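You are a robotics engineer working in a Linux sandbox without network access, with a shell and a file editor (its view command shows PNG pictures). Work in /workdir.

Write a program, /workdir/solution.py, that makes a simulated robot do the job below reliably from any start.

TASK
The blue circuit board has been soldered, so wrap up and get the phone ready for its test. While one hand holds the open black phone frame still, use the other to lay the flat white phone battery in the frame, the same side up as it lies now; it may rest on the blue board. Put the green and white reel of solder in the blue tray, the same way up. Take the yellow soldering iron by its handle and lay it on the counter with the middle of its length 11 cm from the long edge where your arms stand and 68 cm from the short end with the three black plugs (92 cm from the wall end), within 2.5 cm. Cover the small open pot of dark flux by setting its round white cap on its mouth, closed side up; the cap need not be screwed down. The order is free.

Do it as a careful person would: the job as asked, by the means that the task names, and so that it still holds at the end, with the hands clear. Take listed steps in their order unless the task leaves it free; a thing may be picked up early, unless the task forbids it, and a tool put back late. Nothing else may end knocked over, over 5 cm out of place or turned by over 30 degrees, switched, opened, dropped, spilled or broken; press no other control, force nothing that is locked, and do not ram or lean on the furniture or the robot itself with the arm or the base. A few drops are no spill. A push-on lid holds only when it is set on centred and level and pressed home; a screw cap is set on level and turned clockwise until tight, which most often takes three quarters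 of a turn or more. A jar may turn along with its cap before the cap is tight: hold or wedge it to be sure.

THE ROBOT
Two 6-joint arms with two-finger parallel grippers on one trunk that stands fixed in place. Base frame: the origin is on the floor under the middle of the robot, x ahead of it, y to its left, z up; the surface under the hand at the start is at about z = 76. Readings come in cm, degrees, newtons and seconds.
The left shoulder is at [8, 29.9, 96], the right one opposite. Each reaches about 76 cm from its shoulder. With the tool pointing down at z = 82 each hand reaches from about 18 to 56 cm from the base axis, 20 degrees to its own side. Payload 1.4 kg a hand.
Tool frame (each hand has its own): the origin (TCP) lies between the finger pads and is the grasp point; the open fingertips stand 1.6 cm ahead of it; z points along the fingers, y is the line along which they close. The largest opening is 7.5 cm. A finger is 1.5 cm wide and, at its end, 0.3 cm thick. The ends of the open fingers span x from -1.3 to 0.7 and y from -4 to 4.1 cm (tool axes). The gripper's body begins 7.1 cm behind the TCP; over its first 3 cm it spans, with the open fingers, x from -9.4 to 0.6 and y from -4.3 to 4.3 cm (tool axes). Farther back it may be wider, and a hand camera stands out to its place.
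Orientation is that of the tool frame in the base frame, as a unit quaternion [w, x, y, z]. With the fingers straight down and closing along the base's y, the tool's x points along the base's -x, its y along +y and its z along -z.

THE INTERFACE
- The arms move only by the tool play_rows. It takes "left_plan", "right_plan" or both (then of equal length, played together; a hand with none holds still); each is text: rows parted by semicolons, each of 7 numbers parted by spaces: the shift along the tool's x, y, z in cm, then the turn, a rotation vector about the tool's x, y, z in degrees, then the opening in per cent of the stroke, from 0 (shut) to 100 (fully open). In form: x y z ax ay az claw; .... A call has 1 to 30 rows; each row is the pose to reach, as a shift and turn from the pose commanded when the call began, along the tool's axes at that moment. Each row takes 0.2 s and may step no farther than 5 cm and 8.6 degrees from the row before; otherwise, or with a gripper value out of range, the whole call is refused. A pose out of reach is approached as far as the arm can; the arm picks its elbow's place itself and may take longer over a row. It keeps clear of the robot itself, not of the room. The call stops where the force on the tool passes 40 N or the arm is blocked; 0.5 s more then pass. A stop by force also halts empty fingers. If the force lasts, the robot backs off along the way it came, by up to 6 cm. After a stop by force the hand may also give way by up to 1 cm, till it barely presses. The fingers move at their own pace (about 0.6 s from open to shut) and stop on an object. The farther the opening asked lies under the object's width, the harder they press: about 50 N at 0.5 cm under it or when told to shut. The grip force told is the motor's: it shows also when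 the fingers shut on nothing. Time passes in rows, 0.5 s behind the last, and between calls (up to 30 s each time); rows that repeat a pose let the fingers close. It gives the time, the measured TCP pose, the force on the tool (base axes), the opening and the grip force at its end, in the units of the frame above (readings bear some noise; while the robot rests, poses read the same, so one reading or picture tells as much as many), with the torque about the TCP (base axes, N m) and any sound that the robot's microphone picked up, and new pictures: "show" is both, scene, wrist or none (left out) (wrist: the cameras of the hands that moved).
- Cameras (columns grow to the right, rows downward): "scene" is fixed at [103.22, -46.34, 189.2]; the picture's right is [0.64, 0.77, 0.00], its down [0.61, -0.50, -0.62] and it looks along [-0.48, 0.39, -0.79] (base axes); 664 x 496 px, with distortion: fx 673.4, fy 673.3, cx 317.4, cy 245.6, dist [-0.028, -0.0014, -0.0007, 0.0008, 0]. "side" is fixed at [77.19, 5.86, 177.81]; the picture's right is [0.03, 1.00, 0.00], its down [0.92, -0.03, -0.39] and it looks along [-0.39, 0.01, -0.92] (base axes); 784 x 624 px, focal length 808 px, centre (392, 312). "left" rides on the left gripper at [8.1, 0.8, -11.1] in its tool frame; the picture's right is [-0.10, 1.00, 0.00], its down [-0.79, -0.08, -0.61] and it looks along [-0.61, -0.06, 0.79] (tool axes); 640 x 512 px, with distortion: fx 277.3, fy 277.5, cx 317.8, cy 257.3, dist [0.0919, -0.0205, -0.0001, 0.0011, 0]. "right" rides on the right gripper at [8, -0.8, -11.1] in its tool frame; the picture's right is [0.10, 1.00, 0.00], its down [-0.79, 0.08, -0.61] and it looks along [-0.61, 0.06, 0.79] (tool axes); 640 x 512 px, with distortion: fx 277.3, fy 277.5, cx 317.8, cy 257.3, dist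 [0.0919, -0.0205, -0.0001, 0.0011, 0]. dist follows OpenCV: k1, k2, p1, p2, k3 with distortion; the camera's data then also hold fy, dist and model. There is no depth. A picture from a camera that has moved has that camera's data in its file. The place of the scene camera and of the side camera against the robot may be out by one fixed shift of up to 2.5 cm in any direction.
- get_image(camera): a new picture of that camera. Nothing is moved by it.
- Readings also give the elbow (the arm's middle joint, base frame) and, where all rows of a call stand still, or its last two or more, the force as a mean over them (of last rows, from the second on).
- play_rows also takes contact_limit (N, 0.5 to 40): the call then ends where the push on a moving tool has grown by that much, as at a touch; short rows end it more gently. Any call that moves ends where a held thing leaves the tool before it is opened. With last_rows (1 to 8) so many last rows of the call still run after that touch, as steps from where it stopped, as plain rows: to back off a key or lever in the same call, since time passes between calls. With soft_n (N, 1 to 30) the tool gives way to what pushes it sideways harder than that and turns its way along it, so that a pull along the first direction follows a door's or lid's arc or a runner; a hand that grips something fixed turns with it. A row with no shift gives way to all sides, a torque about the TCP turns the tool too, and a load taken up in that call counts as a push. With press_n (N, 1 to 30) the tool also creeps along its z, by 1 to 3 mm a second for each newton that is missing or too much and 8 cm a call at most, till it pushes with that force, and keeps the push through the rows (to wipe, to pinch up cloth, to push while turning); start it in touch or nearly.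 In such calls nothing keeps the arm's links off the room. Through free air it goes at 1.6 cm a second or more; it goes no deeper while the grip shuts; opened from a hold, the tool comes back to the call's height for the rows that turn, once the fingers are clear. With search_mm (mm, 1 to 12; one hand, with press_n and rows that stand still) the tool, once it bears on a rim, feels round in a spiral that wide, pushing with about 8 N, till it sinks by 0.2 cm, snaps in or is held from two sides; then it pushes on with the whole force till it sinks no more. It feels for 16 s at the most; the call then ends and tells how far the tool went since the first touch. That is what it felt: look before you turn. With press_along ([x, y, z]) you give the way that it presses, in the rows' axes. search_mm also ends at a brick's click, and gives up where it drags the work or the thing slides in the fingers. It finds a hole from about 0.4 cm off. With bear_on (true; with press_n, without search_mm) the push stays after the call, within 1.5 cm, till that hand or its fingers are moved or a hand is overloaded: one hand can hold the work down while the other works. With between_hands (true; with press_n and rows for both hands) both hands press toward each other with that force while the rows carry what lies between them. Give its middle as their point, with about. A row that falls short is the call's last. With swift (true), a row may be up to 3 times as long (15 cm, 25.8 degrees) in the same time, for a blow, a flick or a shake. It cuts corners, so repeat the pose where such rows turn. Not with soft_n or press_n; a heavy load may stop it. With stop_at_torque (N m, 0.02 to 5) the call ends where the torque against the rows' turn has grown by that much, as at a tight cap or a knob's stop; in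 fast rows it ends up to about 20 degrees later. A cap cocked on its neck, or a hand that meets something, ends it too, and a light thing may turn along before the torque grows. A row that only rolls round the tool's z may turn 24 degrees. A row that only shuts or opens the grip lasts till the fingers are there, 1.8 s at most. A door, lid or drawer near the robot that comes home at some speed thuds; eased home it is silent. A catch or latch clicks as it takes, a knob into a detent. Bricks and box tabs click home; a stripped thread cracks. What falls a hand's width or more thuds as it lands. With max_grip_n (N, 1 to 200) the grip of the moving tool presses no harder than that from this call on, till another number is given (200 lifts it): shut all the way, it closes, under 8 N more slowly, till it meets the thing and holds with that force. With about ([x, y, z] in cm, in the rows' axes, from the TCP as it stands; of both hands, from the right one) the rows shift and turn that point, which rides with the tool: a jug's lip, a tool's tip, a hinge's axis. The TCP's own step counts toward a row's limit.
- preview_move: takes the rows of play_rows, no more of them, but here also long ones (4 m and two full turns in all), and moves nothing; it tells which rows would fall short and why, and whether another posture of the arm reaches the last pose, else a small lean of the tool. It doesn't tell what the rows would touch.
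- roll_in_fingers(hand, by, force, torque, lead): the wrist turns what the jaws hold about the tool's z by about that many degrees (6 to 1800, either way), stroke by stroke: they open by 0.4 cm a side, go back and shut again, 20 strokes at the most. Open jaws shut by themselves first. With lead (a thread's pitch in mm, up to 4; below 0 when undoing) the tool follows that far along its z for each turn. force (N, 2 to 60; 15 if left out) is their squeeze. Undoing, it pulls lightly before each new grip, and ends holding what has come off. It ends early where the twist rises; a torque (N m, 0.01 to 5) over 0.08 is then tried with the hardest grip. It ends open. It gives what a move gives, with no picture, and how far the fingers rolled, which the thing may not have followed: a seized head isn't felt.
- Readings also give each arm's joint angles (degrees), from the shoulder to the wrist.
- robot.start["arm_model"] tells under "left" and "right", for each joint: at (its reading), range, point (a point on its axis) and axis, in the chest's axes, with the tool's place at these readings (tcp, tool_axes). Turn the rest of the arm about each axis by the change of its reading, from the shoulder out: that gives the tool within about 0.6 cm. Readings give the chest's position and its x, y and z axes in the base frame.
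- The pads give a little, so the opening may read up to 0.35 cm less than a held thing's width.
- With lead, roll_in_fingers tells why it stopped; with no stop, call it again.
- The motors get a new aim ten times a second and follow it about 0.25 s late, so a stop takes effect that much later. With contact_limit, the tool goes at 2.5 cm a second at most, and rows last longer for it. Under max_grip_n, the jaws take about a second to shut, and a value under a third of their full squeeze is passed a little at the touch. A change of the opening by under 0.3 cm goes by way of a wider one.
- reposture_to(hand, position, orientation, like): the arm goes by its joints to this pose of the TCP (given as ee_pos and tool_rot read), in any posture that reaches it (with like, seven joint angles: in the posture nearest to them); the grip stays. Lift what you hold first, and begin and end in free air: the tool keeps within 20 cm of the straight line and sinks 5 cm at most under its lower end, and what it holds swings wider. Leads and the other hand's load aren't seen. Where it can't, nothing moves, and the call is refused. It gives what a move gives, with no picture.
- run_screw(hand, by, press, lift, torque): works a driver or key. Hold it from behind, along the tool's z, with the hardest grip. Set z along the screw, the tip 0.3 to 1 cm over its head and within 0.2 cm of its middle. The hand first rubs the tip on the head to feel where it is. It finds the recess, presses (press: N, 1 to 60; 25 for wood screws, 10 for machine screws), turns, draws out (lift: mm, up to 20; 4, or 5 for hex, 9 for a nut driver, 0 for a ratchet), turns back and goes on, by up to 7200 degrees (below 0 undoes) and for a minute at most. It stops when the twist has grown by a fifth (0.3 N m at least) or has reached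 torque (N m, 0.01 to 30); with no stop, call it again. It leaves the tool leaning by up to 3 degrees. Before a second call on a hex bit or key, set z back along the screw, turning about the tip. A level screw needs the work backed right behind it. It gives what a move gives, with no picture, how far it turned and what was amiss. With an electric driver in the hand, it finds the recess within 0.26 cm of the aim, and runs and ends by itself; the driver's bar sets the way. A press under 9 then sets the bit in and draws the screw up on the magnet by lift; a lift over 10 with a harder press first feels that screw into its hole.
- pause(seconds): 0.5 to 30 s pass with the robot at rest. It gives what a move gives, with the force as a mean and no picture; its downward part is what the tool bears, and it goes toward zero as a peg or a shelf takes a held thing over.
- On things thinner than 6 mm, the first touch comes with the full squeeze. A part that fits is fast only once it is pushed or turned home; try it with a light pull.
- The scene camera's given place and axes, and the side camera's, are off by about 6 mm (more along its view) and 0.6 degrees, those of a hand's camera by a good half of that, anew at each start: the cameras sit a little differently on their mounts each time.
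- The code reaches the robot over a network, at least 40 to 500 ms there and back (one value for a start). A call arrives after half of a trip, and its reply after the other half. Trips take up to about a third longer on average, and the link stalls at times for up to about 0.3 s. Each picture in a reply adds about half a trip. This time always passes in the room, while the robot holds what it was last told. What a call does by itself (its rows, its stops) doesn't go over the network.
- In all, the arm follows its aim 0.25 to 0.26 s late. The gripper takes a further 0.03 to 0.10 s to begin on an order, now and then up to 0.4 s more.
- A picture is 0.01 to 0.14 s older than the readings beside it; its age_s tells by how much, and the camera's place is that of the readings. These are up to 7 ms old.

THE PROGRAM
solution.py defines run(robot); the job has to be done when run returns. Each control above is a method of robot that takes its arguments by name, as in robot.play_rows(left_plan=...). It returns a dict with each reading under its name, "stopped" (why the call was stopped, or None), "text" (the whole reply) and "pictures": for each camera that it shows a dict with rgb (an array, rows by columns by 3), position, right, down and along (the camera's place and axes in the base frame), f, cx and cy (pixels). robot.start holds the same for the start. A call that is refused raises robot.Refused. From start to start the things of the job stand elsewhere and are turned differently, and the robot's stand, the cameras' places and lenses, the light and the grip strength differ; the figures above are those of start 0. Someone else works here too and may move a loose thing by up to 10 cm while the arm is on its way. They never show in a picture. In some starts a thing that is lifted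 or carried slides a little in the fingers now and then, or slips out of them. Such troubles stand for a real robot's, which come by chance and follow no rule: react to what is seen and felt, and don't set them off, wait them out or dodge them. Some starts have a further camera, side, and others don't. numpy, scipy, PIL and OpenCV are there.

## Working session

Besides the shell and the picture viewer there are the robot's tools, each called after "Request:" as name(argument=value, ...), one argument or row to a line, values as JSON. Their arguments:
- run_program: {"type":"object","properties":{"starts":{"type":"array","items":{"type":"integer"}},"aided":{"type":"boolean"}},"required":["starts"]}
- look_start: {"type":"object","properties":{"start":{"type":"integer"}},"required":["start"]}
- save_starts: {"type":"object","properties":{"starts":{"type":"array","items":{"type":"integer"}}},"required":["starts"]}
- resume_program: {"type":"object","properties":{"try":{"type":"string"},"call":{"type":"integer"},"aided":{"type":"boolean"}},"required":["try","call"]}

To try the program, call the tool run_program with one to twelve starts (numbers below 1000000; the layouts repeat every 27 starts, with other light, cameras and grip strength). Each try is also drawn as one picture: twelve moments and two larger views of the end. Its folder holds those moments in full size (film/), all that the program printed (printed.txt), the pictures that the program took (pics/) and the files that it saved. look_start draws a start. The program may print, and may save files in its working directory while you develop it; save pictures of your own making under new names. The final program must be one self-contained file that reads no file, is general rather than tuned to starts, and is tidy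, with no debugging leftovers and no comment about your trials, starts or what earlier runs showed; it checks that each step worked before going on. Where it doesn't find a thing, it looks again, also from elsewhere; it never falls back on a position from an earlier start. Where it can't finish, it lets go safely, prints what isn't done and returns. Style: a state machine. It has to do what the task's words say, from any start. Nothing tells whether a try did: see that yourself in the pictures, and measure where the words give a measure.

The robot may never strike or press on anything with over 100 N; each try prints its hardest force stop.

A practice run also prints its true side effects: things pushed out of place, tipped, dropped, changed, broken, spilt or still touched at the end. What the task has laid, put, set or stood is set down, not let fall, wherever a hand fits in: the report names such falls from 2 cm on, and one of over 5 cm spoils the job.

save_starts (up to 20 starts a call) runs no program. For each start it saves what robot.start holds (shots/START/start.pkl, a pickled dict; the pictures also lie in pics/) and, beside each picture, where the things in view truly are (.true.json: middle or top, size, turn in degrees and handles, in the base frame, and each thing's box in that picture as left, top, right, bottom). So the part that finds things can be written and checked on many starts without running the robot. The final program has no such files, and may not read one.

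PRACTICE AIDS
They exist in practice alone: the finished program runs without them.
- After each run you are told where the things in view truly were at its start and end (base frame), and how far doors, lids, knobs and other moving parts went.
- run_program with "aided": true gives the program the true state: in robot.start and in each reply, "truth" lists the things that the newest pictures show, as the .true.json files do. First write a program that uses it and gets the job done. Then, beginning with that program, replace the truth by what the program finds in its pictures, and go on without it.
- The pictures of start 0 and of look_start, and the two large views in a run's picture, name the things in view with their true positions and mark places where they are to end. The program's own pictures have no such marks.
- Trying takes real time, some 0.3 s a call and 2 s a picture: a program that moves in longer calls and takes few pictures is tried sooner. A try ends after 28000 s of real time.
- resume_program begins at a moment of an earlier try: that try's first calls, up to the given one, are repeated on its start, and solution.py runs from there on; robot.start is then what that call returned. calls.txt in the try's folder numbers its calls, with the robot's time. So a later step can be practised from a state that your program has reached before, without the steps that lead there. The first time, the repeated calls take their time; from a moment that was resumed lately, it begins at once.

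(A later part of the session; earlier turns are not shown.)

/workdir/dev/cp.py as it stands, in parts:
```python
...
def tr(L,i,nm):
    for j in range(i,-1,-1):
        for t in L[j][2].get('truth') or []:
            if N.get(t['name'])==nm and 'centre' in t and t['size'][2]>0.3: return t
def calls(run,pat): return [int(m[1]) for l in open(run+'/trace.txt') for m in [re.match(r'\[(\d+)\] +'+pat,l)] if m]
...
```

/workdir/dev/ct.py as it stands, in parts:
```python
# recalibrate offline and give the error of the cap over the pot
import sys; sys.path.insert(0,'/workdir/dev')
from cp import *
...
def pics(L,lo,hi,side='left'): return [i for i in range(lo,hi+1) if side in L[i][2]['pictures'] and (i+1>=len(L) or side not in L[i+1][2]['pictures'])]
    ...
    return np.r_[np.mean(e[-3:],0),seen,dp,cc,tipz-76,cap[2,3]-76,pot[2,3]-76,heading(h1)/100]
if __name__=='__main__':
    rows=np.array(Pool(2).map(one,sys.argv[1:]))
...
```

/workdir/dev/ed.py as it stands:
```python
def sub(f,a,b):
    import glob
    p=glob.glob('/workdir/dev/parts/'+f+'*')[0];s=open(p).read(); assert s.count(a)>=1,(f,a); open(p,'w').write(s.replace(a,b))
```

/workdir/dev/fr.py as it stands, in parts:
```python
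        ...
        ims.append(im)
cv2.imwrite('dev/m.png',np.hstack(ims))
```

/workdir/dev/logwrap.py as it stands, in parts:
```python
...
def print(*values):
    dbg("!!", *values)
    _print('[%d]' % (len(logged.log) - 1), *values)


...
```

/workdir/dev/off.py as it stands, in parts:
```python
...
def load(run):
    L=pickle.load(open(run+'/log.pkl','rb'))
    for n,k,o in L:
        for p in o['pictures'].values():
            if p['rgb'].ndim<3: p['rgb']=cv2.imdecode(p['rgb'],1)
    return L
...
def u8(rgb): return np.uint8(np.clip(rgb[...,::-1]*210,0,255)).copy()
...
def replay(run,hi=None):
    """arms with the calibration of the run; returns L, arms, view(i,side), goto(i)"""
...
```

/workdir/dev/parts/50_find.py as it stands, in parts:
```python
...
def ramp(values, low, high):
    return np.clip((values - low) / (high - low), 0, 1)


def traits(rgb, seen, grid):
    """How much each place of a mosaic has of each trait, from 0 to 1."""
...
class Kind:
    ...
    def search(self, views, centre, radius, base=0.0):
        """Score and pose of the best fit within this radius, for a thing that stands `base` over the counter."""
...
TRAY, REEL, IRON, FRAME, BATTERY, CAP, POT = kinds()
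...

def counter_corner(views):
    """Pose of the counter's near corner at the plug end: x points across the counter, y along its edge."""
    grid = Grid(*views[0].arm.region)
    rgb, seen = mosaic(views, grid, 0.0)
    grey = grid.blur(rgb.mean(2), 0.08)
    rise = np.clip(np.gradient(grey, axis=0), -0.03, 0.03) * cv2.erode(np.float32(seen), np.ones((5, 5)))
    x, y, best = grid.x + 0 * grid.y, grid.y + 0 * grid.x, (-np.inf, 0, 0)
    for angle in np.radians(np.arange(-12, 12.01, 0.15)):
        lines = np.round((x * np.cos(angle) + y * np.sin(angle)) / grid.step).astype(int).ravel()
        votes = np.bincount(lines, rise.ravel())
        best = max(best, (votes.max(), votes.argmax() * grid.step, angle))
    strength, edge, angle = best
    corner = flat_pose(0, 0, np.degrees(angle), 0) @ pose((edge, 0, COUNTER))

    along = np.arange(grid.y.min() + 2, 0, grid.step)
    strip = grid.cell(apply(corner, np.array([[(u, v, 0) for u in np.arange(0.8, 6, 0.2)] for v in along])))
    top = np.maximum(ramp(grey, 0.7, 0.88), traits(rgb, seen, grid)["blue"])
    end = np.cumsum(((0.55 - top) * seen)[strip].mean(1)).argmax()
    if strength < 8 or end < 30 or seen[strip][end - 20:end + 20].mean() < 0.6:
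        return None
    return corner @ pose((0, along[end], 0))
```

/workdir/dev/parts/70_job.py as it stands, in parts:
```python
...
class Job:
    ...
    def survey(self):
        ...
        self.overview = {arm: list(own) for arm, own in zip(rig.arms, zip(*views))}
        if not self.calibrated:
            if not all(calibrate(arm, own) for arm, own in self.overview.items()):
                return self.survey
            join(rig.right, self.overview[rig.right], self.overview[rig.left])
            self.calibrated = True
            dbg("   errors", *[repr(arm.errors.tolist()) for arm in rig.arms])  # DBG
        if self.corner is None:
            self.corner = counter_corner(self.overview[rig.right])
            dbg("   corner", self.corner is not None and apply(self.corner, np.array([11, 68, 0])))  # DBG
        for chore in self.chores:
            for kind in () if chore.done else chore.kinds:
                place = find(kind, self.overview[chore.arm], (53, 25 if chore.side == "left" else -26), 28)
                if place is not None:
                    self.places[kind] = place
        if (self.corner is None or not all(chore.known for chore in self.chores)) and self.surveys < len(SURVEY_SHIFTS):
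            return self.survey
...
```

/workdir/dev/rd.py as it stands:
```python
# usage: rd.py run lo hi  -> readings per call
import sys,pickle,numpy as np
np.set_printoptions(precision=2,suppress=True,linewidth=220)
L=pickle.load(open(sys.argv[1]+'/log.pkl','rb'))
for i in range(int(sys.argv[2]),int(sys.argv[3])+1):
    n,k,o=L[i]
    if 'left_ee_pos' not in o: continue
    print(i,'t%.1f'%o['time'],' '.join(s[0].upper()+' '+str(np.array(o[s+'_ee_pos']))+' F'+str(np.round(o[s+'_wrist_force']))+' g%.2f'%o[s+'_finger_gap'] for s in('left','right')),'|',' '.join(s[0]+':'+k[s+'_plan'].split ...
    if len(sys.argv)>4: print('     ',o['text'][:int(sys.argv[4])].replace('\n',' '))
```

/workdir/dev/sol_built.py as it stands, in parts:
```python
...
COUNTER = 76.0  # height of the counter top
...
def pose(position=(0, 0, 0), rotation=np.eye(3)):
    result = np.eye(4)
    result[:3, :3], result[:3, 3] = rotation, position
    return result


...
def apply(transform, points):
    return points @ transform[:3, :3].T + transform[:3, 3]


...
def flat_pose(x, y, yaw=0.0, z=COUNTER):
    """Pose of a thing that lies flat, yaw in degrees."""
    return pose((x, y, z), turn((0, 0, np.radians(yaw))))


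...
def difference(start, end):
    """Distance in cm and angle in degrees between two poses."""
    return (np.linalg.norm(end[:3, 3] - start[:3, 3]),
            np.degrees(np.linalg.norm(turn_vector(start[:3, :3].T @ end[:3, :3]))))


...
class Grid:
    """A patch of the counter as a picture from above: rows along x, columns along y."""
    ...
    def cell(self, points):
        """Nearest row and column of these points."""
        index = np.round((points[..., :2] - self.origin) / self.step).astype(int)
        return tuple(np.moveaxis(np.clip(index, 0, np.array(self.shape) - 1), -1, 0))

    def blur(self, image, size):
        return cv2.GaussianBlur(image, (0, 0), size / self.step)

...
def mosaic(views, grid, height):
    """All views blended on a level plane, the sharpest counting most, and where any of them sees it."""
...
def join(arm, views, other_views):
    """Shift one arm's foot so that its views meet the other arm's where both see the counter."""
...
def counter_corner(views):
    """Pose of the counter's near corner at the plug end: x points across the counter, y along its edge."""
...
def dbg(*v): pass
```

Request:
run_program(
  starts=[7,9,12,15,17,18,20,23],
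  aided=true,
)

```text
start 7: the program ran to its end; ended at 309 s after 193 calls; force stops 0; side effects: none; picture: runs/013_start7/film.png
truly, at the start (base frame, cm): phone frame middle [49.5, 18.4, 76.3], turned -92.0 degrees; white phone battery middle [47.4, 27.9, 76.6], turned 169.0 degrees; solder reel middle [49.1, -25.1, 77.5], turned 83.0 degrees; blue parts tray top [45.5, -12.0, 76.3], turned -90.0 degrees; yellow soldering iron middle [58.3, 10.1, 77.1], turned 121.0 degrees; repair counter top [54.0, 23.0, 76.0], turned -90.0 degrees; white flux pot cap middle [44.8, 44.0, 76.5], turned -90.0 degrees; small flux pot middle [55.1, 37.0, 78.3], turned 73.0 degrees; blue parts tray middle [45.5, -12.0, 76.8], turned -90.0 degrees; blue circuit board middle [50.1, 19.9, 76.4], turned -94.0 degrees; yellow cord middle [46.9, 39.0, 76.7]; tiny port board middle [54.3, 21.3, 76.1], turned -90.0 degrees; black speaker module middle [58.5, 26.8, 76.2], turned -77.0 degrees; metal shield plate middle [55.2, -7.5, 76.5], turned -128.0 degrees; green precision screwdriver middle [53.0, 43.2, 76.6], turned -25.0 degrees; green charging board middle [60.2, 28.7, 76.1], turned -58.0 degrees
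truly, at the end (base frame, cm): phone frame middle [49.2, 18.8, 76.3], turned -91.0 degrees; white phone battery middle [49.6, 19.5, 76.7], turned 88.0 degrees; solder reel middle [49.1, -25.1, 77.5], turned 83.0 degrees; blue parts tray top [45.5, -12.0, 76.3], turned -90.0 degrees; yellow soldering iron middle [51.3, 1.3, 77.1], turned -170.0 degrees; repair counter top [54.0, 23.0, 76.0], turned -90.0 degrees; white flux pot cap middle [54.9, 36.6, 80.7], turned -86.0 degrees; small flux pot middle [54.9, 36.6, 78.3], turned 74.0 degrees; burnt flux crumb middle [53.2, 33.2, 76.1], turned -90.0 degrees; black speaker module middle [58.5, 26.8, 76.2], turned -77.0 degrees; green charging board middle [60.2, 28.7, 76.1], turned -58.0 degrees; yellow cord middle [47.5, 39.8, 76.7]; tiny port board middle [54.4, 21.4, 76.1], turned -91.0 degrees; burnt brown sponge middle [62.0, 24.1, 77.0]; blue circuit board middle [50.3, 19.8, 76.4], turned -94.0 degrees; green precision screwdriver middle [53.0, 43.2, 76.6], turned -25.0 degrees
truly, parts that move: warmer key slides from 0 (shut) to 2 (open) mm: -0 at the start, -0 to -0 on the way, -0 at the end

start 9: the program ran to its end; ended at 317 s after 199 calls; force stops 0; side effects: none; picture: runs/013_start9/film.png
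truly, at the start (base frame, cm): phone frame middle [49.5, 13.5, 76.3], turned -92.0 degrees; white phone battery middle [44.6, 26.5, 76.5], turned 61.0 degrees; solder reel middle [50.4, -34.0, 77.5], turned 7.0 degrees; blue parts tray top [45.5, -17.0, 76.3], turned -90.0 degrees; yellow soldering iron middle [58.3, 5.1, 77.1], turned 121.0 degrees; repair counter top [54.0, 18.0, 76.0], turned -90.0 degrees; white flux pot cap middle [44.8, 39.0, 76.5], turned -90.0 degrees; small flux pot middle [58.4, 31.6, 78.3], turned -102.0 degrees; blue parts tray middle [45.5, -17.0, 76.8], turned -90.0 degrees; blue circuit board middle [50.1, 14.9, 76.4], turned -94.0 degrees; yellow cord middle [46.9, 34.0, 76.7]; tiny port board middle [54.3, 16.4, 76.1], turned -90.0 degrees; metal shield plate middle [55.2, -12.5, 76.5], turned -128.0 degrees; black speaker module middle [58.5, 21.8, 76.2], turned -77.0 degrees; glass screen guard middle [56.7, -12.0, 76.1], turned -151.0 degrees; green precision screwdriver middle [53.0, 38.2, 76.6], turned -25.0 degrees
truly, at the end (base frame, cm): phone frame middle [49.3, 13.3, 76.3], turned -91.0 degrees; white phone battery middle [49.4, 14.6, 76.7], turned -93.0 degrees; solder reel middle [50.4, -34.0, 77.5], turned 7.0 degrees; blue parts tray top [45.5, -17.0, 76.3], turned -90.0 degrees; yellow soldering iron middle [51.1, -3.3, 77.1], turned -174.0 degrees; repair counter top [54.0, 18.0, 76.0], turned -90.0 degrees; white flux pot cap middle [58.8, 31.9, 80.7], turned -102.0 degrees; small flux pot middle [58.8, 31.9, 78.3], turned -102.0 degrees; black speaker module middle [58.5, 21.8, 76.2], turned -77.0 degrees; burnt flux crumb middle [53.2, 28.2, 76.1], turned -90.0 degrees; green charging board middle [60.2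, 23.7, 76.1], turned -58.0 degrees; burnt brown sponge middle [62.0, 19.1, 77.0]; tiny port board middle [54.3, 16.4, 76.1], turned -90.0 degrees; black antenna cover middle [65.5, 26.1, 76.2], turned -117.0 degrees; brass wool middle [66.2, 19.1, 78.5], turned -88.0 degrees; grey iron stand middle [67.6, 19.4, 79.9], turned -88.0 degrees
truly, parts that move: warmer key slides from 0 (shut) to 2 (open) mm: -0 at the start, -0 to -0 on the way, -0 at the end

start 12: the program ran to its end; ended at 86 s after 32 calls; force stops 2, the hardest at 40 N; side effects: none; picture: runs/013_start12/film.png
truly, at the start (base frame, cm): phone frame middle [54.5, 13.5, 76.3], turned -92.0 degrees; white phone battery middle [51.2, 28.0, 76.3], turned 29.0 degrees; solder reel middle [51.1, -34.5, 77.5], turned -146.0 degrees; blue parts tray top [50.5, -17.0, 76.3], turned -90.0 degrees; yellow soldering iron middle [63.3, 5.1, 77.1], turned 121.0 degrees; repair counter top [59.0, 18.0, 76.0], turned -90.0 degrees; white flux pot cap middle [49.8, 39.0, 76.5], turned -90.0 degrees; small flux pot middle [62.2, 29.6, 78.3], turned 43.0 degrees; blue parts tray middle [50.5, -17.0, 76.8], turned -90.0 degrees; blue circuit board middle [55.1, 14.9, 76.4], turned -94.0 degrees; yellow cord middle [51.9, 33.9, 76.7]; tiny port board middle [59.3, 16.3, 76.1], turned -90.0 degrees; metal shield plate middle [60.2, -12.5, 76.5], turned -128.0 degrees; green precision screwdriver middle [58.0, 38.2, 76.6], turned -25.0 degrees; black speaker module middle [63.5, 21.8, 76.2], turned -77.0 degrees; glass screen guard middle [61.7, -12.0, 76.1], turned -151.0 degrees
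truly, at the end (base frame, cm): phone frame middle [54.5, 13.5, 76.3], turned -92.0 degrees; white phone battery middle [51.2, 28.0, 76.3], turned 29.0 degrees; solder reel middle [51.1, -34.5, 77.5], turned -146.0 degrees; blue parts tray top [50.5, -17.0, 76.3], turned -90.0 degrees; yellow soldering iron middle [65.2, 4.1, 77.1], turned 115.0 degrees; repair counter top [59.0, 18.0, 76.0], turned -90.0 degrees; white flux pot cap middle [49.8, 39.0, 76.5], turned -90.0 degrees; small flux pot middle [62.2, 29.6, 78.3], turned 43.0 degrees; burnt flux crumb middle [62.5, 13.4, 76.1], turned -75.0 degrees; blue circuit board middle [55.1, 14.9, 76.4], turned -94.0 degrees; tiny port board middle [59.3, 16.3, 76.1], turned -90.0 degrees; silver precision screwdriver middle [72.9, 6.0, 76.5], turned -72.0 degrees; burnt brown sponge middle [67.0, 19.1, 77.0]; black speaker module middle [63.5, 21.8, 76.2], turned -77.0 degrees; brass wool middle [71.2, 19.1, 78.5], turned -88.0 degrees; green charging board middle [65.2, 23.7, 76.1], turned -58.0 degrees
truly, parts that move: warmer key slides from 0 (shut) to 2 (open) mm: -0 at the start, -0 to -0 on the way, -0 at the end
[26] approach: the iron is no longer where it was
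[30] recover: a move was stopped: stopped in row 2 (left hand): the force on the tool passed its limit at 40 N (the readings are from after the stop); the commanded pose is now the measured one
[32] finish: a move was stopped: stopped in row 3 (left hand): the force on the tool passed its limit at 40 N (the readings are from after the stop); the commanded pose is now the measured one

start 15: the program ran to its end; ended at 276 s after 202 calls; force stops 0; side effects: none; picture: runs/013_start15/film.png
truly, at the start (base frame, cm): phone frame middle [49.5, 13.5, 76.3], turned -92.0 degrees; white phone battery middle [44.6, 26.9, 76.5], turned -73.0 degrees; solder reel middle [45.8, -34.9, 77.5], turned 5.0 degrees; blue parts tray top [45.5, -17.0, 76.3], turned -90.0 degrees; yellow soldering iron middle [58.3, 5.1, 77.1], turned 121.0 degrees; repair counter top [54.0, 18.0, 76.0], turned -90.0 degrees; white flux pot cap middle [44.8, 39.0, 76.5], turned -90.0 degrees; small flux pot middle [59.6, 30.6, 78.3], turned 148.0 degrees; yellow cord middle [46.9, 34.0, 76.7]; blue circuit board middle [50.1, 14.9, 76.4], turned -94.0 degrees; blue parts tray middle [45.5, -17.0, 76.8], turned -90.0 degrees; tiny port board middle [54.3, 16.3, 76.1], turned -90.0 degrees; green precision screwdriver middle [53.0, 38.2, 76.6], turned -25.0 degrees; black speaker module middle [58.5, 21.8, 76.2], turned -77.0 degrees; green charging board middle [60.2, 23.7, 76.1], turned -58.0 degrees; metal shield plate middle [55.2, -12.5, 76.5], turned -128.0 degrees
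truly, at the end (base frame, cm): phone frame middle [49.5, 13.2, 76.3], turned -91.0 degrees; white phone battery middle [49.8, 15.1, 76.7], turned -91.0 degrees; solder reel middle [45.8, -34.9, 77.5], turned 5.0 degrees; blue parts tray top [45.5, -17.0, 76.3], turned -90.0 degrees; yellow soldering iron middle [51.3, -4.1, 77.1], turned -171.0 degrees; repair counter top [54.0, 18.0, 76.0], turned -90.0 degrees; white flux pot cap middle [59.4, 30.8, 80.7], turned -110.0 degrees; small flux pot middle [59.4, 30.8, 78.3], turned 148.0 degrees; black speaker module middle [58.5, 21.8, 76.2], turned -77.0 degrees; burnt flux crumb middle [53.2, 28.2, 76.1], turned -90.0 degrees; green charging board middle [60.2, 23.7, 76.1], turned -58.0 degrees; burnt brown sponge middle [62.0, 19.1, 77.0]; tiny port board middle [54.4, 16.3, 76.1], turned -91.0 degrees; brass wool middle [66.2, 19.1, 78.5], turned -88.0 degrees; black antenna cover middle [65.5, 26.1, 76.2], turned -117.0 degrees; blue circuit board middle [50.0, 15.2, 76.4], turned -93.0 degrees
truly, parts that move: warmer key slides from 0 (shut) to 2 (open) mm: -0 at the start, -0 to -0 on the way, -0 at the end

start 17: the program ran to its end; ended at 286 s after 192 calls; force stops 0; side effects: none; picture: runs/013_start17/film.png
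truly, at the start (base frame, cm): phone frame middle [49.5, 18.5, 76.3], turned -92.0 degrees; white phone battery middle [45.2, 32.6, 76.3], turned -149.0 degrees; solder reel middle [49.2, -29.8, 77.5], turned -54.0 degrees; blue parts tray top [45.5, -12.0, 76.3], turned -90.0 degrees; yellow soldering iron middle [58.3, 10.1, 77.1], turned 121.0 degrees; repair counter top [54.0, 23.0, 76.0], turned -90.0 degrees; white flux pot cap middle [44.8, 44.0, 76.5], turned -90.0 degrees; small flux pot middle [59.7, 36.4, 78.3], turned -64.0 degrees; blue parts tray middle [45.5, -12.0, 76.8], turned -90.0 degrees; yellow cord middle [46.8, 39.0, 76.7]; blue circuit board middle [50.1, 19.9, 76.4], turned -94.0 degrees; tiny port board middle [54.3, 21.3, 76.1], turned -90.0 degrees; metal shield plate middle [55.2, -7.5, 76.5], turned -128.0 degrees; green precision screwdriver middle [53.0, 43.2, 76.6], turned -25.0 degrees; glass screen guard middle [56.7, -7.0, 76.1], turned -151.0 degrees; black speaker module middle [58.5, 26.8, 76.2], turned -77.0 degrees
truly, at the end (base frame, cm): phone frame middle [49.4, 18.1, 76.3], turned -92.0 degrees; white phone battery middle [49.6, 19.4, 76.7], turned 88.0 degrees; solder reel middle [49.2, -29.8, 77.5], turned -54.0 degrees; blue parts tray top [45.5, -12.0, 76.3], turned -90.0 degrees; yellow soldering iron middle [51.5, 0.9, 77.1], turned -171.0 degrees; repair counter top [54.0, 23.0, 76.0], turned -90.0 degrees; white flux pot cap middle [59.8, 36.3, 80.7], turned -106.0 degrees; small flux pot middle [59.8, 36.3, 78.3], turned -65.0 degrees; black speaker module middle [58.5, 26.8, 76.2], turned -77.0 degrees; green charging board middle [60.2, 28.7, 76.1], turned -58.0 degrees; burnt flux crumb middle [53.2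, 33.2, 76.1], turned -90.0 degrees; burnt brown sponge middle [62.0, 24.1, 77.0]; brass wool middle [66.2, 24.1, 78.5], turned -88.0 degrees; tiny port board middle [54.4, 21.3, 76.1], turned -90.0 degrees; black antenna cover middle [65.5, 31.1, 76.2], turned -117.0 degrees; grey iron stand middle [67.6, 24.3, 79.9], turned -88.0 degrees
truly, parts that move: warmer key slides from 0 (shut) to 2 (open) mm: -0 at the start, -0 to -0 on the way, -0 at the end

start 18: the program ran to its end; ended at 290 s after 196 calls; force stops 0; side effects: none; picture: runs/013_start18/film.png
truly, at the start (base frame, cm): phone frame middle [54.5, 13.5, 76.3], turned -92.0 degrees; white phone battery middle [49.1, 26.6, 76.3], turned 85.0 degrees; solder reel middle [51.2, -43.0, 77.5], turned -22.0 degrees; blue parts tray top [50.5, -17.0, 76.3], turned -90.0 degrees; yellow soldering iron middle [63.3, 5.1, 77.1], turned 121.0 degrees; repair counter top [59.0, 18.0, 76.0], turned -90.0 degrees; white flux pot cap middle [49.8, 39.0, 76.5], turned -90.0 degrees; small flux pot middle [60.4, 27.6, 78.3], turned 177.0 degrees; blue circuit board middle [55.1, 14.9, 76.4], turned -94.0 degrees; blue parts tray middle [50.5, -17.0, 76.8], turned -90.0 degrees; yellow cord middle [51.9, 34.0, 76.7]; tiny port board middle [59.3, 16.3, 76.1], turned -90.0 degrees; metal shield plate middle [60.2, -12.5, 76.5], turned -128.0 degrees; black speaker module middle [63.5, 21.8, 76.2], turned -77.0 degrees; glass screen guard middle [61.7, -12.0, 76.1], turned -151.0 degrees; black back cover middle [62.4, -12.1, 76.3], turned -128.0 degrees
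truly, at the end (base frame, cm): phone frame middle [54.4, 13.2, 76.3], turned -92.0 degrees; white phone battery middle [54.8, 14.6, 76.7], turned 86.0 degrees; solder reel middle [51.2, -43.0, 77.5], turned -22.0 degrees; blue parts tray top [50.5, -17.0, 76.3], turned -90.0 degrees; yellow soldering iron middle [56.3, -4.0, 77.1], turned -168.0 degrees; repair counter top [59.0, 18.0, 76.0], turned -90.0 degrees; white flux pot cap middle [60.6, 27.6, 80.7], turned -90.0 degrees; small flux pot middle [60.6, 27.6, 78.3], turned 177.0 degrees; tiny port board middle [59.4, 16.3, 76.1], turned -90.0 degrees; burnt flux crumb middle [58.2, 28.2, 76.1], turned -90.0 degrees; blue circuit board middle [54.8, 14.7, 76.4], turned -96.0 degrees; black speaker module middle [63.5, 21.8, 76.2], turned -77.0 degrees; green charging board middle [65.2, 23.7, 76.1], turned -58.0 degrees; burnt brown sponge middle [67.0, 19.1, 77.0]; yellow cord middle [52.5, 34.8, 76.7]; brass wool middle [71.2, 19.1, 78.5], turned -88.0 degrees
truly, parts that move: warmer key slides from 0 (shut) to 2 (open) mm: -0 at the start, -0 to -0 on the way, -0 at the end

start 20: the program ran to its end; ended at 319 s after 199 calls; force stops 0; side effects: none; picture: runs/013_start20/film.png
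truly, at the start (base frame, cm): phone frame middle [54.5, 13.5, 76.3], turned -92.0 degrees; white phone battery middle [51.5, 25.2, 76.3], turned -43.0 degrees; solder reel middle [49.0, -40.0, 77.5], turned -6.0 degrees; blue parts tray top [49.5, -19.7, 76.3], turned -91.0 degrees; yellow soldering iron middle [63.3, 5.1, 77.1], turned 121.0 degrees; repair counter top [59.0, 18.0, 76.0], turned -90.0 degrees; white flux pot cap middle [49.8, 39.0, 76.5], turned -90.0 degrees; small flux pot middle [61.1, 30.3, 78.3], turned 139.0 degrees; blue parts tray middle [49.5, -19.7, 76.8], turned -91.0 degrees; blue circuit board middle [55.1, 14.9, 76.4], turned -94.0 degrees; yellow cord middle [51.9, 34.0, 76.7]; tiny port board middle [59.3, 16.3, 76.1], turned -90.0 degrees; metal shield plate middle [60.2, -12.5, 76.5], turned -128.0 degrees; green precision screwdriver middle [58.0, 38.2, 76.6], turned -25.0 degrees; black speaker module middle [63.5, 21.8, 76.2], turned -77.0 degrees; glass screen guard middle [61.7, -12.0, 76.1], turned -151.0 degrees
truly, at the end (base frame, cm): phone frame middle [54.7, 13.6, 76.3], turned -91.0 degrees; white phone battery middle [54.2, 16.0, 76.7], turned -91.0 degrees; solder reel middle [49.0, -40.0, 77.5], turned -6.0 degrees; blue parts tray top [49.5, -19.7, 76.3], turned -91.0 degrees; yellow soldering iron middle [44.1, 67.8, 77.1], turned -168.0 degrees; repair counter top [59.0, 18.0, 76.0], turned -90.0 degrees; white flux pot cap middle [49.7, 38.9, 76.5], turned -90.0 degrees; small flux pot middle [51.7, 43.7, 78.3], turned 127.0 degrees; green precision screwdriver middle [58.1, 38.9, 76.6], turned -40.0 degrees; long black lead middle [60.4, 42.5, 76.8]; thin black wire middle [62.8, 38.2, 76.2]; short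 black wire middle [63.8, 41.1, 76.2]; black plastic ring middle [63.0, 45.9, 77.6], turned -129.0 degrees; black speaker module middle [63.5, 21.8, 76.2], turned -77.0 degrees; flat brown carton middle [61.7, 47.4, 76.6], turned -129.0 degrees; green charging board middle [65.2, 23.7, 76.1], turned -58.0 degrees
truly, parts that move: warmer key slides from 0 (shut) to 2 (open) mm: -0 at the start, -0 to -0 on the way, -0 at the end; iron switch turns from -12 (shut) to 12 (open) degrees: -12 at the start, -12 to -12 on the way, -12 at the end
[120] carry: a move was stopped: stopped in row 1 (left hand): the held thing left the tool; the commanded pose is now the measured one
[170] approach: the cap is no longer where it was
[186] approach: the cap is no longer where it was

start 23: the program ran to its end; ended at 270 s after 197 calls; force stops 0; side effects: none; picture: runs/013_start23/film.png
truly, at the start (base frame, cm): phone frame middle [49.5, 13.5, 76.3], turned -92.0 degrees; white phone battery middle [44.3, 27.5, 76.5], turned 129.0 degrees; solder reel middle [54.3, -38.3, 77.5], turned 82.0 degrees; blue parts tray top [48.6, -27.4, 76.3], turned -172.0 degrees; yellow soldering iron middle [58.3, 5.1, 77.1], turned 121.0 degrees; repair counter top [54.0, 18.0, 76.0], turned -90.0 degrees; white flux pot cap middle [44.8, 39.0, 76.5], turned -90.0 degrees; small flux pot middle [59.4, 27.9, 78.3], turned 107.0 degrees; blue circuit board middle [50.1, 14.9, 76.4], turned -94.0 degrees; yellow cord middle [46.9, 34.0, 76.7]; tiny port board middle [54.3, 16.3, 76.1], turned -90.0 degrees; metal shield plate middle [55.2, -12.5, 76.5], turned -128.0 degrees; blue parts tray middle [48.6, -27.4, 76.8], turned -172.0 degrees; glass screen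 guard middle [56.7, -12.0, 76.1], turned -151.0 degrees; black speaker module middle [58.5, 21.8, 76.2], turned -77.0 degrees; black back cover middle [57.4, -12.1, 76.3], turned -128.0 degrees
truly, at the end (base frame, cm): phone frame middle [49.3, 13.7, 76.3], turned -87.0 degrees; white phone battery middle [49.4, 14.7, 76.7], turned 92.0 degrees; solder reel middle [54.3, -38.3, 77.5], turned 82.0 degrees; blue parts tray top [48.6, -27.4, 76.3], turned -172.0 degrees; yellow soldering iron middle [51.1, -3.5, 77.1], turned -173.0 degrees; repair counter top [54.0, 18.0, 76.0], turned -90.0 degrees; white flux pot cap middle [59.4, 27.8, 80.7], turned -101.0 degrees; small flux pot middle [59.4, 27.8, 78.3], turned 108.0 degrees; black speaker module middle [58.5, 21.8, 76.2], turned -77.0 degrees; green charging board middle [60.2, 23.7, 76.1], turned -58.0 degrees; tiny port board middle [54.5, 16.4, 76.1], turned -91.0 degrees; burnt flux crumb middle [53.2, 28.2, 76.1], turned -90.0 degrees; burnt brown sponge middle [62.0, 19.1, 77.0]; blue circuit board middle [50.2, 15.1, 76.4], turned -90.0 degrees; brass wool middle [66.2, 19.1, 78.5], turned -88.0 degrees; burnt flux crumb middle [57.5, 13.4, 76.1], turned -75.0 degrees
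truly, parts that move: warmer key slides from 0 (shut) to 2 (open) mm: -0 at the start, -0 to -0 on the way, -0 at the end
```

```bash
cd /workdir; sed -n '/locate iron/,$p' runs/013_start12/trace.txt | cut -c1-200; python3 dev/rd.py runs/013_start12 22 32 | cut -c1-220; python3 - <<'E'
import sys; sys.path.insert(0,'dev')
from cp import *
L=load('runs/013_start12')
for i in range(22,33): t=tr(L,i,'iron');print(i,t['centre'],t['yaw'],t['tilt'],L[i][2]['left_joint angles'])
E
```

```text
[19] locate iron
[23]    find iron 0.92 [61.94  4.9  76.  ] 120.75
[23] approach iron
[23]    plan 1.21 heading -59.25 10.30 lean 38.00 roll [0. 0.] width 2.00 offset -1.00 goal [54.52 -4.21 76.  ] -169.70
[26]    confirm iron 0.37 [ 2.81 -2.59] 4.59
[26] !! approach: the iron is no longer where it was
[26] recover iron
[27]       rise [-0.13  0.06  0.28]
[28]       rise [ 0.13 -0.06  2.17]
[29]       rise [-0.45  0.18  4.13]
[30] !! recover: a move was stopped: stopped in row 2 (left hand): the force on the tool passed its limit at 40 N (the readings are from after the stop); the commanded pose is now the measured one
[30] finish iron
[31]       rise [ 0.28 -0.09  1.05]
[32] !! finish: a move was stopped: stopped in row 3 (left hand): the force on the tool passed its limit at 40 N (the readings are from after the stop); the commanded pose is now the measured one
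22 t68.1 L [53.81  2.07 92.33] F[-7.  4. -2.] g7.49 R [ 37.03 -33.73  97.02] F[5. 0. 1.] g7.50 | l: 0.204 -11.998 0.734 1.383 0.670 -0.103 100.000
23 t69.0 L [53.69  2.03 92.01] F[-7.  4. -2.] g7.49 R [ 37.03 -33.72  97.02] F[4. 0. 1.] g7.50 | l:0.000 0.000 0.000 0.000 0.000 0.000 100.000
24 t75.5 L [63.84  4.21 87.58] F[-8.  2.  2.] g3.79 R [ 37.01 -33.72  97.02] F[ 4. -0.  1.] g7.50 | l: -4.450 6.103 8.275 16.746 -12.549 30.106 50.667
25 t76.8 L [63.09  4.13 81.5 ] F[14. -5.  0.] g3.79 R [ 37.01 -33.72  97.01] F[4. 0. 1.] g7.50 | l: 3.425 -0.488 3.465 1.421 0.709 -0.404 50.667
26 t77.7 L [62.99  4.25 81.  ] F[11. -4.  1.] g3.79 R [ 37.01 -33.72  97.01] F[ 4. -0.  0.] g7.50 | l:0.000 0.000 0.000 0.000 0.000 0.000 50.667
27 t81.2 L [62.82  4.33 81.25] F[ 5. -1. -0.] g3.79 R [ 37.   -33.72  97.01] F[ 4. -2.  1.] g7.50 | l:-0.381 0.013 -0.464 0.000 -0.001 -0.002 50.667
28 t82.1 L [63.05  4.22 83.17] F[-13.   5.   0.] g3.79 R [ 36.99 -33.71  97.02] F[ 4. -1.  1.] g7.50 | l:-0.474 0.087 -0.394 -0.123 -0.076 0.076 50.667
29 t83.4 L [62.46  4.47 85.09] F[-22.   9.  -2.] g3.79 R [ 36.99 -33.71  97.02] F[ 4. -0.  1.] g7.50 | l: -2.229 0.006 -2.874 0.351 0.554 -0.377 50.667
30 t84.3 L [60.73  4.98 81.71] F[ 5. -2. -2.] g3.79 R [ 36.98 -33.7   97.01] F[ 0.  0. -0.] g7.50 | l: -1.353 0.294 -1.100 -0.417 -0.537 0.402 50.667
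31 t85.2 L [60.99  4.9  82.79] F[ 2. -1. -3.] g3.79 R [ 36.98 -33.7   97.01] F[-1. -1. -0.] g7.50 | l:-0.337 -0.033 -0.496 0.001 -0.001 -0.001 50.667
32 t86.4 L [59.35  5.46 82.6 ] F[12. -4. -2.] g3.79 R [ 36.98 -33.7   97.01] F[0. 0. 1.] g7.50 | l: -2.032 -0.370 -3.279 0.467 0.793 -0.346 50.667
22 [63.3, 5.1, 77.1] 121.0 2 [30.6, 50.6, 0.0, 47.0, 53.3, 92.3, 5.0]
23 [63.3, 5.1, 77.1] 121.0 2 [30.7, 51.1, 0.0, 46.6, 53.7, 92.3, 5.1]
24 [63.3, 5.1, 77.1] 121.0 2 [20.5, 72.7, 0.0, 19.8, 50.6, 68.5, -32.5]
25 [65.2, 4.0, 77.1] 116.0 0 [20.4, 72.8, 0.0, 32.4, 41.0, 66.9, -32.9]
26 [65.2, 4.0, 77.1] 116.0 0 [20.3, 73.0, 0.0, 33.1, 40.6, 66.9, -32.9]
27 [65.2, 4.1, 77.1] 115.0 2 [20.3, 72.6, 0.0, 33.0, 41.3, 66.9, -32.9]
28 [65.2, 4.1, 77.1] 115.0 2 [20.3, 71.8, 0.0, 30.8, 43.4, 66.9, -32.9]
29 [65.2, 4.1, 77.1] 115.0 2 [20.3, 72.6, 0.0, 24.0, 50.8, 66.9, -32.9]
30 [65.2, 4.1, 77.1] 115.0 2 [20.4, 74.4, 0.0, 26.3, 52.4, 66.8, -32.9]
31 [65.2, 4.1, 77.1] 115.0 2 [20.4, 73.9, 0.0, 25.2, 53.0, 66.8, -32.9]
32 [65.2, 4.1, 77.1] 115.0 2 [20.4, 73.3, 0.0, 25.7, 57.2, 66.8, -32.8]
```

```bash
cd /workdir; grep -vE " (lower|rise) |errors" runs/013_start20/trace.txt | cut -c1-190
```

```text
[0] survey 
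[19]    corner [43.89 67.33 76.  ]
[19]    find iron 0.93 [63.83  6.01 76.  ] 120.75
[19]    find frame 0.34 [55.04 14.11 75.71] 89.28
[19]    find battery 0.64 [51.74 25.77 76.  ] 137.97
[19]    find pot 0.81 [61.23 31.   76.01] 0.00
[19]    find cap 0.85 [49.82 39.52 75.94] -0.04
[19] choose 
[20] locate iron
[24]    find iron 0.92 [63.68  6.1  76.  ] 121.26
[24] approach iron
[24]    plan 2.65 heading -54.13 13.86 lean 35.00 roll [6.55 6.55] width 2.00 offset -1.00 goal [43.72 68.32 76.  ] -170.75
[27]    confirm iron 0.88 [ 0.53 -0.79] 0.51
[27] grasp iron
[34]    height 0.06
[36]    gap 2.09
[36] lift iron
[41] carry iron
[43] set_down iron
[58]    height 0.39
[66] locate iron
[70]    find iron 0.92 [43.45 68.41 76.  ] -167.41
[70] choose iron
[71] locate battery
[75]    find frame 0.39 [55.07 14.24 75.73] 89.15
[79]    find battery 0.36 [51.68 25.76 76.22] 137.51
[79] approach battery
[79]    plan 0.36 heading -42.49 -90.85 lean 28.00 roll [ 0. -0.] width 4.50 offset 0.00 goal [55.09 15.84 76.23] 89.15
[82]    confirm battery 0.18 [-0.08  0.06] 0.21
[82] grasp battery
[93]    height -0.25
[95]    gap 4.43
[95] lift battery
[101] hold battery
[104]    confirm frame 0.19 [0.38 0.83] 0.81
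[118]    height 0.35 [5.4 2.6 2.9]
[118] carry battery
[120] !! carry: a move was stopped: stopped in row 1 (left hand): the held thing left the tool; the commanded pose is now the measured one
[120] recover battery
[130] choose battery
[131] locate battery
[135]    find frame 0.28 [55.21 14.37 75.7 ] 90.13
[135]    find battery 0.64 [54.62 16.76 76.43] 90.30
[135] choose battery
[136] locate cap
[140]    find pot 0.14 [69.98 27.8  76.01] 0.00
[140] survey cap
[158]    find pot 0.31 [51.68 44.19 76.11] 0.00
[158]    find cap 0.44 [49.64 39.38 76.1 ] -0.20
[158] choose cap
[159] locate cap
[163]    find pot 0.60 [51.55 44.27 76.29] 0.00
[167]    find cap 0.64 [49.63 39.54 76.16] 0.08
[167] approach cap
[167]    plan 1.38 heading -59.89 -40.00 lean 24.04 roll [-4.76  0.  ] width 3.45 offset 0.00 goal [51.55 44.27 80.49] 20.08
[170]    confirm cap 0.14 [ 2.02 -0.  ] 0
[170] !! approach: the cap is no longer where it was
[170] recover cap
[174] choose cap
[175] locate cap
[179]    find pot 0.69 [51.7  44.33 76.16] 0.00
[183]    find cap 0.58 [49.65 39.55 76.21] 0.06
[183] approach cap
[183]    plan 1.38 heading -59.89 -40.00 lean 24.85 roll [-4.63  0.  ] width 3.45 offset 0.00 goal [51.7  44.33 80.36] 20.06
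[186]    confirm cap 0.12 [1.96 0.03] 0
[186] !! approach: the cap is no longer where it was
[186] recover cap
[190] choose cap
[191] locate cap
[195]    find pot 0.63 [51.7  44.32 76.15] 0.00
[199]    find cap 0.45 [49.62 39.55 76.17] -0.02
[199] choose cap
[199] <lambda> cap
```

```bash
cd /workdir; cat > dev/el.py <<'E'
import sys,pickle,re,numpy as np
np.set_printoptions(precision=1,suppress=True,linewidth=200)
A=[]
for run in sys.argv[1:]:
    L=pickle.load(open(run+'/log.pkl','rb'));st={}
    for l in open(run+'/trace.txt'):
        m=re.match(r'\[(\d+)\] (\w+ ?\w*)',l)
        if m: st[int(m[1])+1]=m[2]
    cur='';worst={}
    for i,(n,k,o) in enumerate(L):
        cur=st.get(i,cur)
        if 'left_ee_pos' not in o: continue
        for s in('left','right'):
            e=o[s+'_joint angles'][3];F=np.linalg.norm(o[s+'_wrist_force']);A.append((e,F))
            if e<36: w=worst.setdefault(s[0]+' '+cur.strip(),[99,0]);w[0]=min(w[0],e);w[1]=max(w[1],F)
    print(run[5:],'; '.join('%s %.0f/%.0fN'%(k,*v) for k,v in worst.items()))
A=np.array(A)
for lo,hi in((0,20),(20,25),(25,30),(30,35),(35,40),(40,50),(50,70),(70,180)):
    f=A[(A[:,0]>=lo)&(A[:,0]<hi),1]
    if len(f): print(lo,hi,len(f),np.percentile(f,[50,90,100]))
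print(L[0][2]['arm_model']['left']['range'])
E
python3 dev/el.py runs/011_start{0,3,8,10,14} runs/013_start{12,18,20} | cut -c1-330
```

```text
011_start0 r survey 26/12N
011_start3 r survey 27/12N; l approach iron 16/10N; l grasp iron 34/11N; l lift iron 30/12N; l set_down iron 33/2N; r survey cap 34/10N
011_start8 r survey 27/11N; l approach iron 22/9N; l grasp iron 34/12N; l lift iron 28/12N
011_start10 r survey 26/9N; l approach iron 19/10N; l grasp iron 31/10N; l lift iron 33/8N; l set_down iron 32/4N
011_start14 r survey 27/5N; l approach iron 21/7N; l grasp iron 22/11N; l lift iron 17/4N; l carry iron 29/11N; l set_down iron 14/14N
013_start12 r survey 28/11N; l approach iron 20/15N; l recover iron 24/24N; l finish iron 25/12N
013_start18 r survey 27/7N; l approach iron 17/8N; l grasp iron 34/8N; l set_down iron 35/4N
013_start20 r survey 26/14N; l approach iron 17/7N; l grasp iron 31/13N; l lift iron 20/16N
0 20 11 [3. 6. 8.]
20 25 9 [ 7.4 13.8 24.2]
25 30 34 [ 7.2 12.5 14.1]
30 35 49 [ 7.3 13.3 16.2]
35 40 60 [ 5.7 12.5 16.9]
40 50 234 [ 5.7 12.4 16.4]
50 70 994 [ 5.3 10.7 15. ]
70 180 2383 [ 2.4  5.5 12.9]
[[-148.0, 173.0], [-88.0, 118.0], [0.0, 0.0], [2.0, 175.0], [-88.0, 88.0], [2.0, 178.0], [-118.0, 118.0]]
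```

```bash
cd /workdir; cat > dev/k2.py <<'E'
import sys; sys.path.insert(0,'/workdir/dev')
from cp import *
from ct import pics
run=sys.argv[1]
L,arms,view,goto=replay(run);n=calls(run,'errors')[0];ims=[]
for s in('left','right'):
    V=[view(i,s) for i in pics(L,1,n,s)];g=Grid(*arms[s].region,0.2);rgb,seen=mosaic(V,g,0.);ims.append(cv2.copyMakeBorder(u8(rgb*seen[...,None]),0,0,0,10,0));print(s,len(V),arms[s].errors[6:9],np.degrees(arms[s].errors[:6]))
print(counter_corner(V))
cv2.imwrite('dev/m.png',cv2.resize(np.hstack(ims[::-1]),None,fx=1.3,fy=1.3))
E
python3 dev/k2.py runs/013_start20
```

```text
left 8 [ 0.   -0.    0.25] [ 0.    0.52  0.58 -1.07  2.32  2.34]
right 8 [1.5  1.65 0.39] [-0.01  0.88  0.34  3.58  2.51  2.32]
[[  1.     0.02   0.    43.89]
 [ -0.02   1.     0.   -71.72]
 [  0.     0.     1.    76.  ]
 [  0.     0.     0.     1.  ]]
```

View /workdir/dev/m.png

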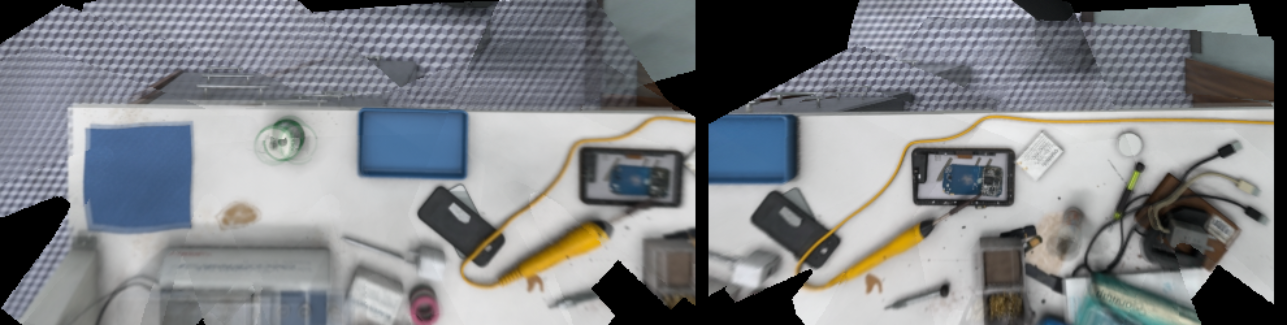

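```bash
cd /workdir; python3 - <<'E'
s=open('dev/parts/50_find.py').read()
a=s.index('def counter_corner')
s=s[:a]+'''def near_edge(views):
    """Pose of a point on the counter's near edge: x points across the counter, y along the edge."""
    grid = Grid(*views[0].arm.region)
    rgb, seen = mosaic(views, grid, 0.0)
    grey = grid.blur(rgb.mean(2), 0.08)
    bare_behind = np.roll(cv2.erode(ramp(grey, 0.6, 0.8) * seen, np.ones((9, 9))), -9, axis=0)
    rise = np.clip(np.gradient(grey, axis=0), -0.03, 0.03) * cv2.erode(np.float32(seen), np.ones((5, 5))) * bare_behind
    x, y, best = grid.x + 0 * grid.y, grid.y + 0 * grid.x, (-np.inf, 0, 0)
    for angle in np.radians(np.arange(-12, 12.01, 0.15)):
        lines = np.round((x * np.cos(angle) + y * np.sin(angle)) / grid.step).astype(int).ravel()
        votes = np.bincount(lines, rise.ravel())
        best = max(best, (votes.max(), votes.argmax() * grid.step, angle))
    views[0].arm.dbg = best  # DBG
    return flat_pose(0, 0, np.degrees(best[2]), 0) @ pose((best[1], 0, COUNTER))


def counter_corner(left_views, right_views):
    """Pose of the counter's near corner at the plug end, or None unless both hands agree on its edge."""
    edge, grid = near_edge(right_views), Grid(*right_views[0].arm.region)
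    gap, angle = difference(edge, near_edge(left_views))
    rgb, seen = mosaic(right_views, grid, 0.0)
    along = np.arange(grid.y.min() + 2, -40, grid.step)
    strip = grid.cell(apply(edge, np.array([[(u, v, 0) for u in np.arange(0.8, 6, 0.2)] for v in along])))
    top = np.maximum(ramp(grid.blur(rgb.mean(2), 0.08), 0.7, 0.88), traits(rgb, seen, grid)["blue"])
    profile = ((top - 0.55) * seen)[strip].mean(1)
    end = np.cumsum(profile).argmin()
    dbg("   edge", gap, angle, profile[max(end - 30, 0):end].mean(), profile[end:end + 30].mean())  # DBG
    if gap > 2.5 or angle > 3 or end < 30 or profile[end:end + 30].mean() - profile[end - 30:end].mean() < 0.35:
        return None
    return edge @ pose((0, along[end], 0))
'''
open('dev/parts/50_find.py','w').write(s)
import sys; sys.path.insert(0,'dev')
from ed import sub
sub('70','counter_corner(self.overview[rig.right])','counter_corner(self.overview[rig.left], self.overview[rig.right])')
E
cat > dev/k3.py <<'E'
import sys; sys.path.insert(0,'/workdir/dev')
from cp import *
from ct import pics
from multiprocessing import Pool
def one(run):
    cv2.setNumThreads(1);out=[]
    S.dbg=lambda *v:out.append(np.array(v[1:]))
    L,arms,view,goto=replay(run);n=calls(run,'errors')[0]
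    V=[[view(i,s) for i in pics(L,1,n,s)][:8] for s in('left','right')]
    c=counter_corner(*V);f=FRAME.search(V[0],(50,16),8)[1];t=tr(L,n,'frame')
    err=None if c is None else apply(c,np.array([11,68,0]))[:2]-f[:2,3]-(1.5,-17.5)
    g=Grid(28,60,-82,-50,0.2);rgb,seen=mosaic(V[1],g,0.);im=u8(rgb*seen[...,None])
    if c is not None: cv2.circle(im,tuple(int(q) for q in g.cell(c[:2,3])[::-1]),2,(0,0,255),-1)
    cv2.putText(im,run[5:].replace('_start','/'),(2,155),0,.4,(0,0,255))
    return '%s err %s %s votes %.0f %.0f'%(run[5:].ljust(12),err,out[0],arms['left'].dbg[0],arms['right'].dbg[0]),im
if __name__=='__main__':
    R=Pool(2).map(one,sys.argv[1:]);ims=[r[1] for r in R]
    for r in R: print(r[0])
    while len(ims)%7: ims.append(ims[0]*0)
    cv2.imwrite('dev/m.png',np.vstack([np.hstack(ims[i:i+7]) for i in range(0,len(ims),7)]))
E
time OMP_NUM_THREADS=1 python3 dev/k3.py runs/011_start{0,8,10,14} runs/012_start{1,2,3,4,5,6,11,13,16} runs/013_*
```

```text
011_start0   err [-0.24 -0.46] [ 0.11  0.15 -0.23  0.4 ] votes 16 21
011_start8   err [-0.21 -0.66] [ 0.23  0.15 -0.35  0.41] votes 16 21
011_start10  err [-0.42 -0.45] [ 0.31  0.3  -0.3   0.41] votes 18 22
011_start14  err [-0.19 -0.32] [ 0.15  0.15 -0.26  0.39] votes 21 23
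012_start1   err [-0.61 -0.89] [ 0.74  0.9  -0.22  0.41] votes 16 21
012_start2   err [-0.29 -0.03] [ 0.38  0.45 -0.15  0.41] votes 17 21
012_start3   err [-0.11 -0.78] [ 0.37  0.45 -0.28  0.4 ] votes 20 23
012_start4   err [-0.24 -0.91] [ 1.88  2.4  -0.41  0.41] votes 16 21
012_start5   err [-0.08 -0.4 ] [ 0.1   0.15 -0.22  0.4 ] votes 14 21
012_start6   err [-0.41 -0.6 ] [ 0.62  0.75 -0.21  0.42] votes 15 21
012_start11  err [-0.74 -1.16] [ 0.57  0.6  -0.31  0.41] votes 18 22
012_start13  err [-0.61 -0.47] [ 0.32  0.15 -0.25  0.41] votes 18 22
012_start16  err [-0.35 -0.28] [ 0.1   0.   -0.3   0.42] votes 17 21
013_start12  err [-0.2   0.23] [ 0.25  0.3  -0.29  0.41] votes 20 21
013_start15  err [-0.15  0.07] [ 0.23  0.3  -0.35  0.41] votes 16 21
013_start17  err [-0.2  -0.19] [ 1.78  2.55 -0.17  0.41] votes 17 21
013_start18  err [-0.29 -0.05] [ 0.26  0.3  -0.17  0.41] votes 18 21
013_start20  err [-0.51 -0.59] [ 1.82  2.25 -0.35  0.41] votes 19 21
013_start23  err [0.02 0.19] [ 0.33  0.45 -0.19  0.41] votes 17 23
013_start7   err [-0.01  0.19] [ 0.51  0.45 -0.24  0.41] votes 13 20
013_start9   err [-0.21  0.11] [ 0.73  1.05 -0.2   0.41] votes 12 21
real	1m3.748s
user	1m49.818s
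sys	0m1.374s
```

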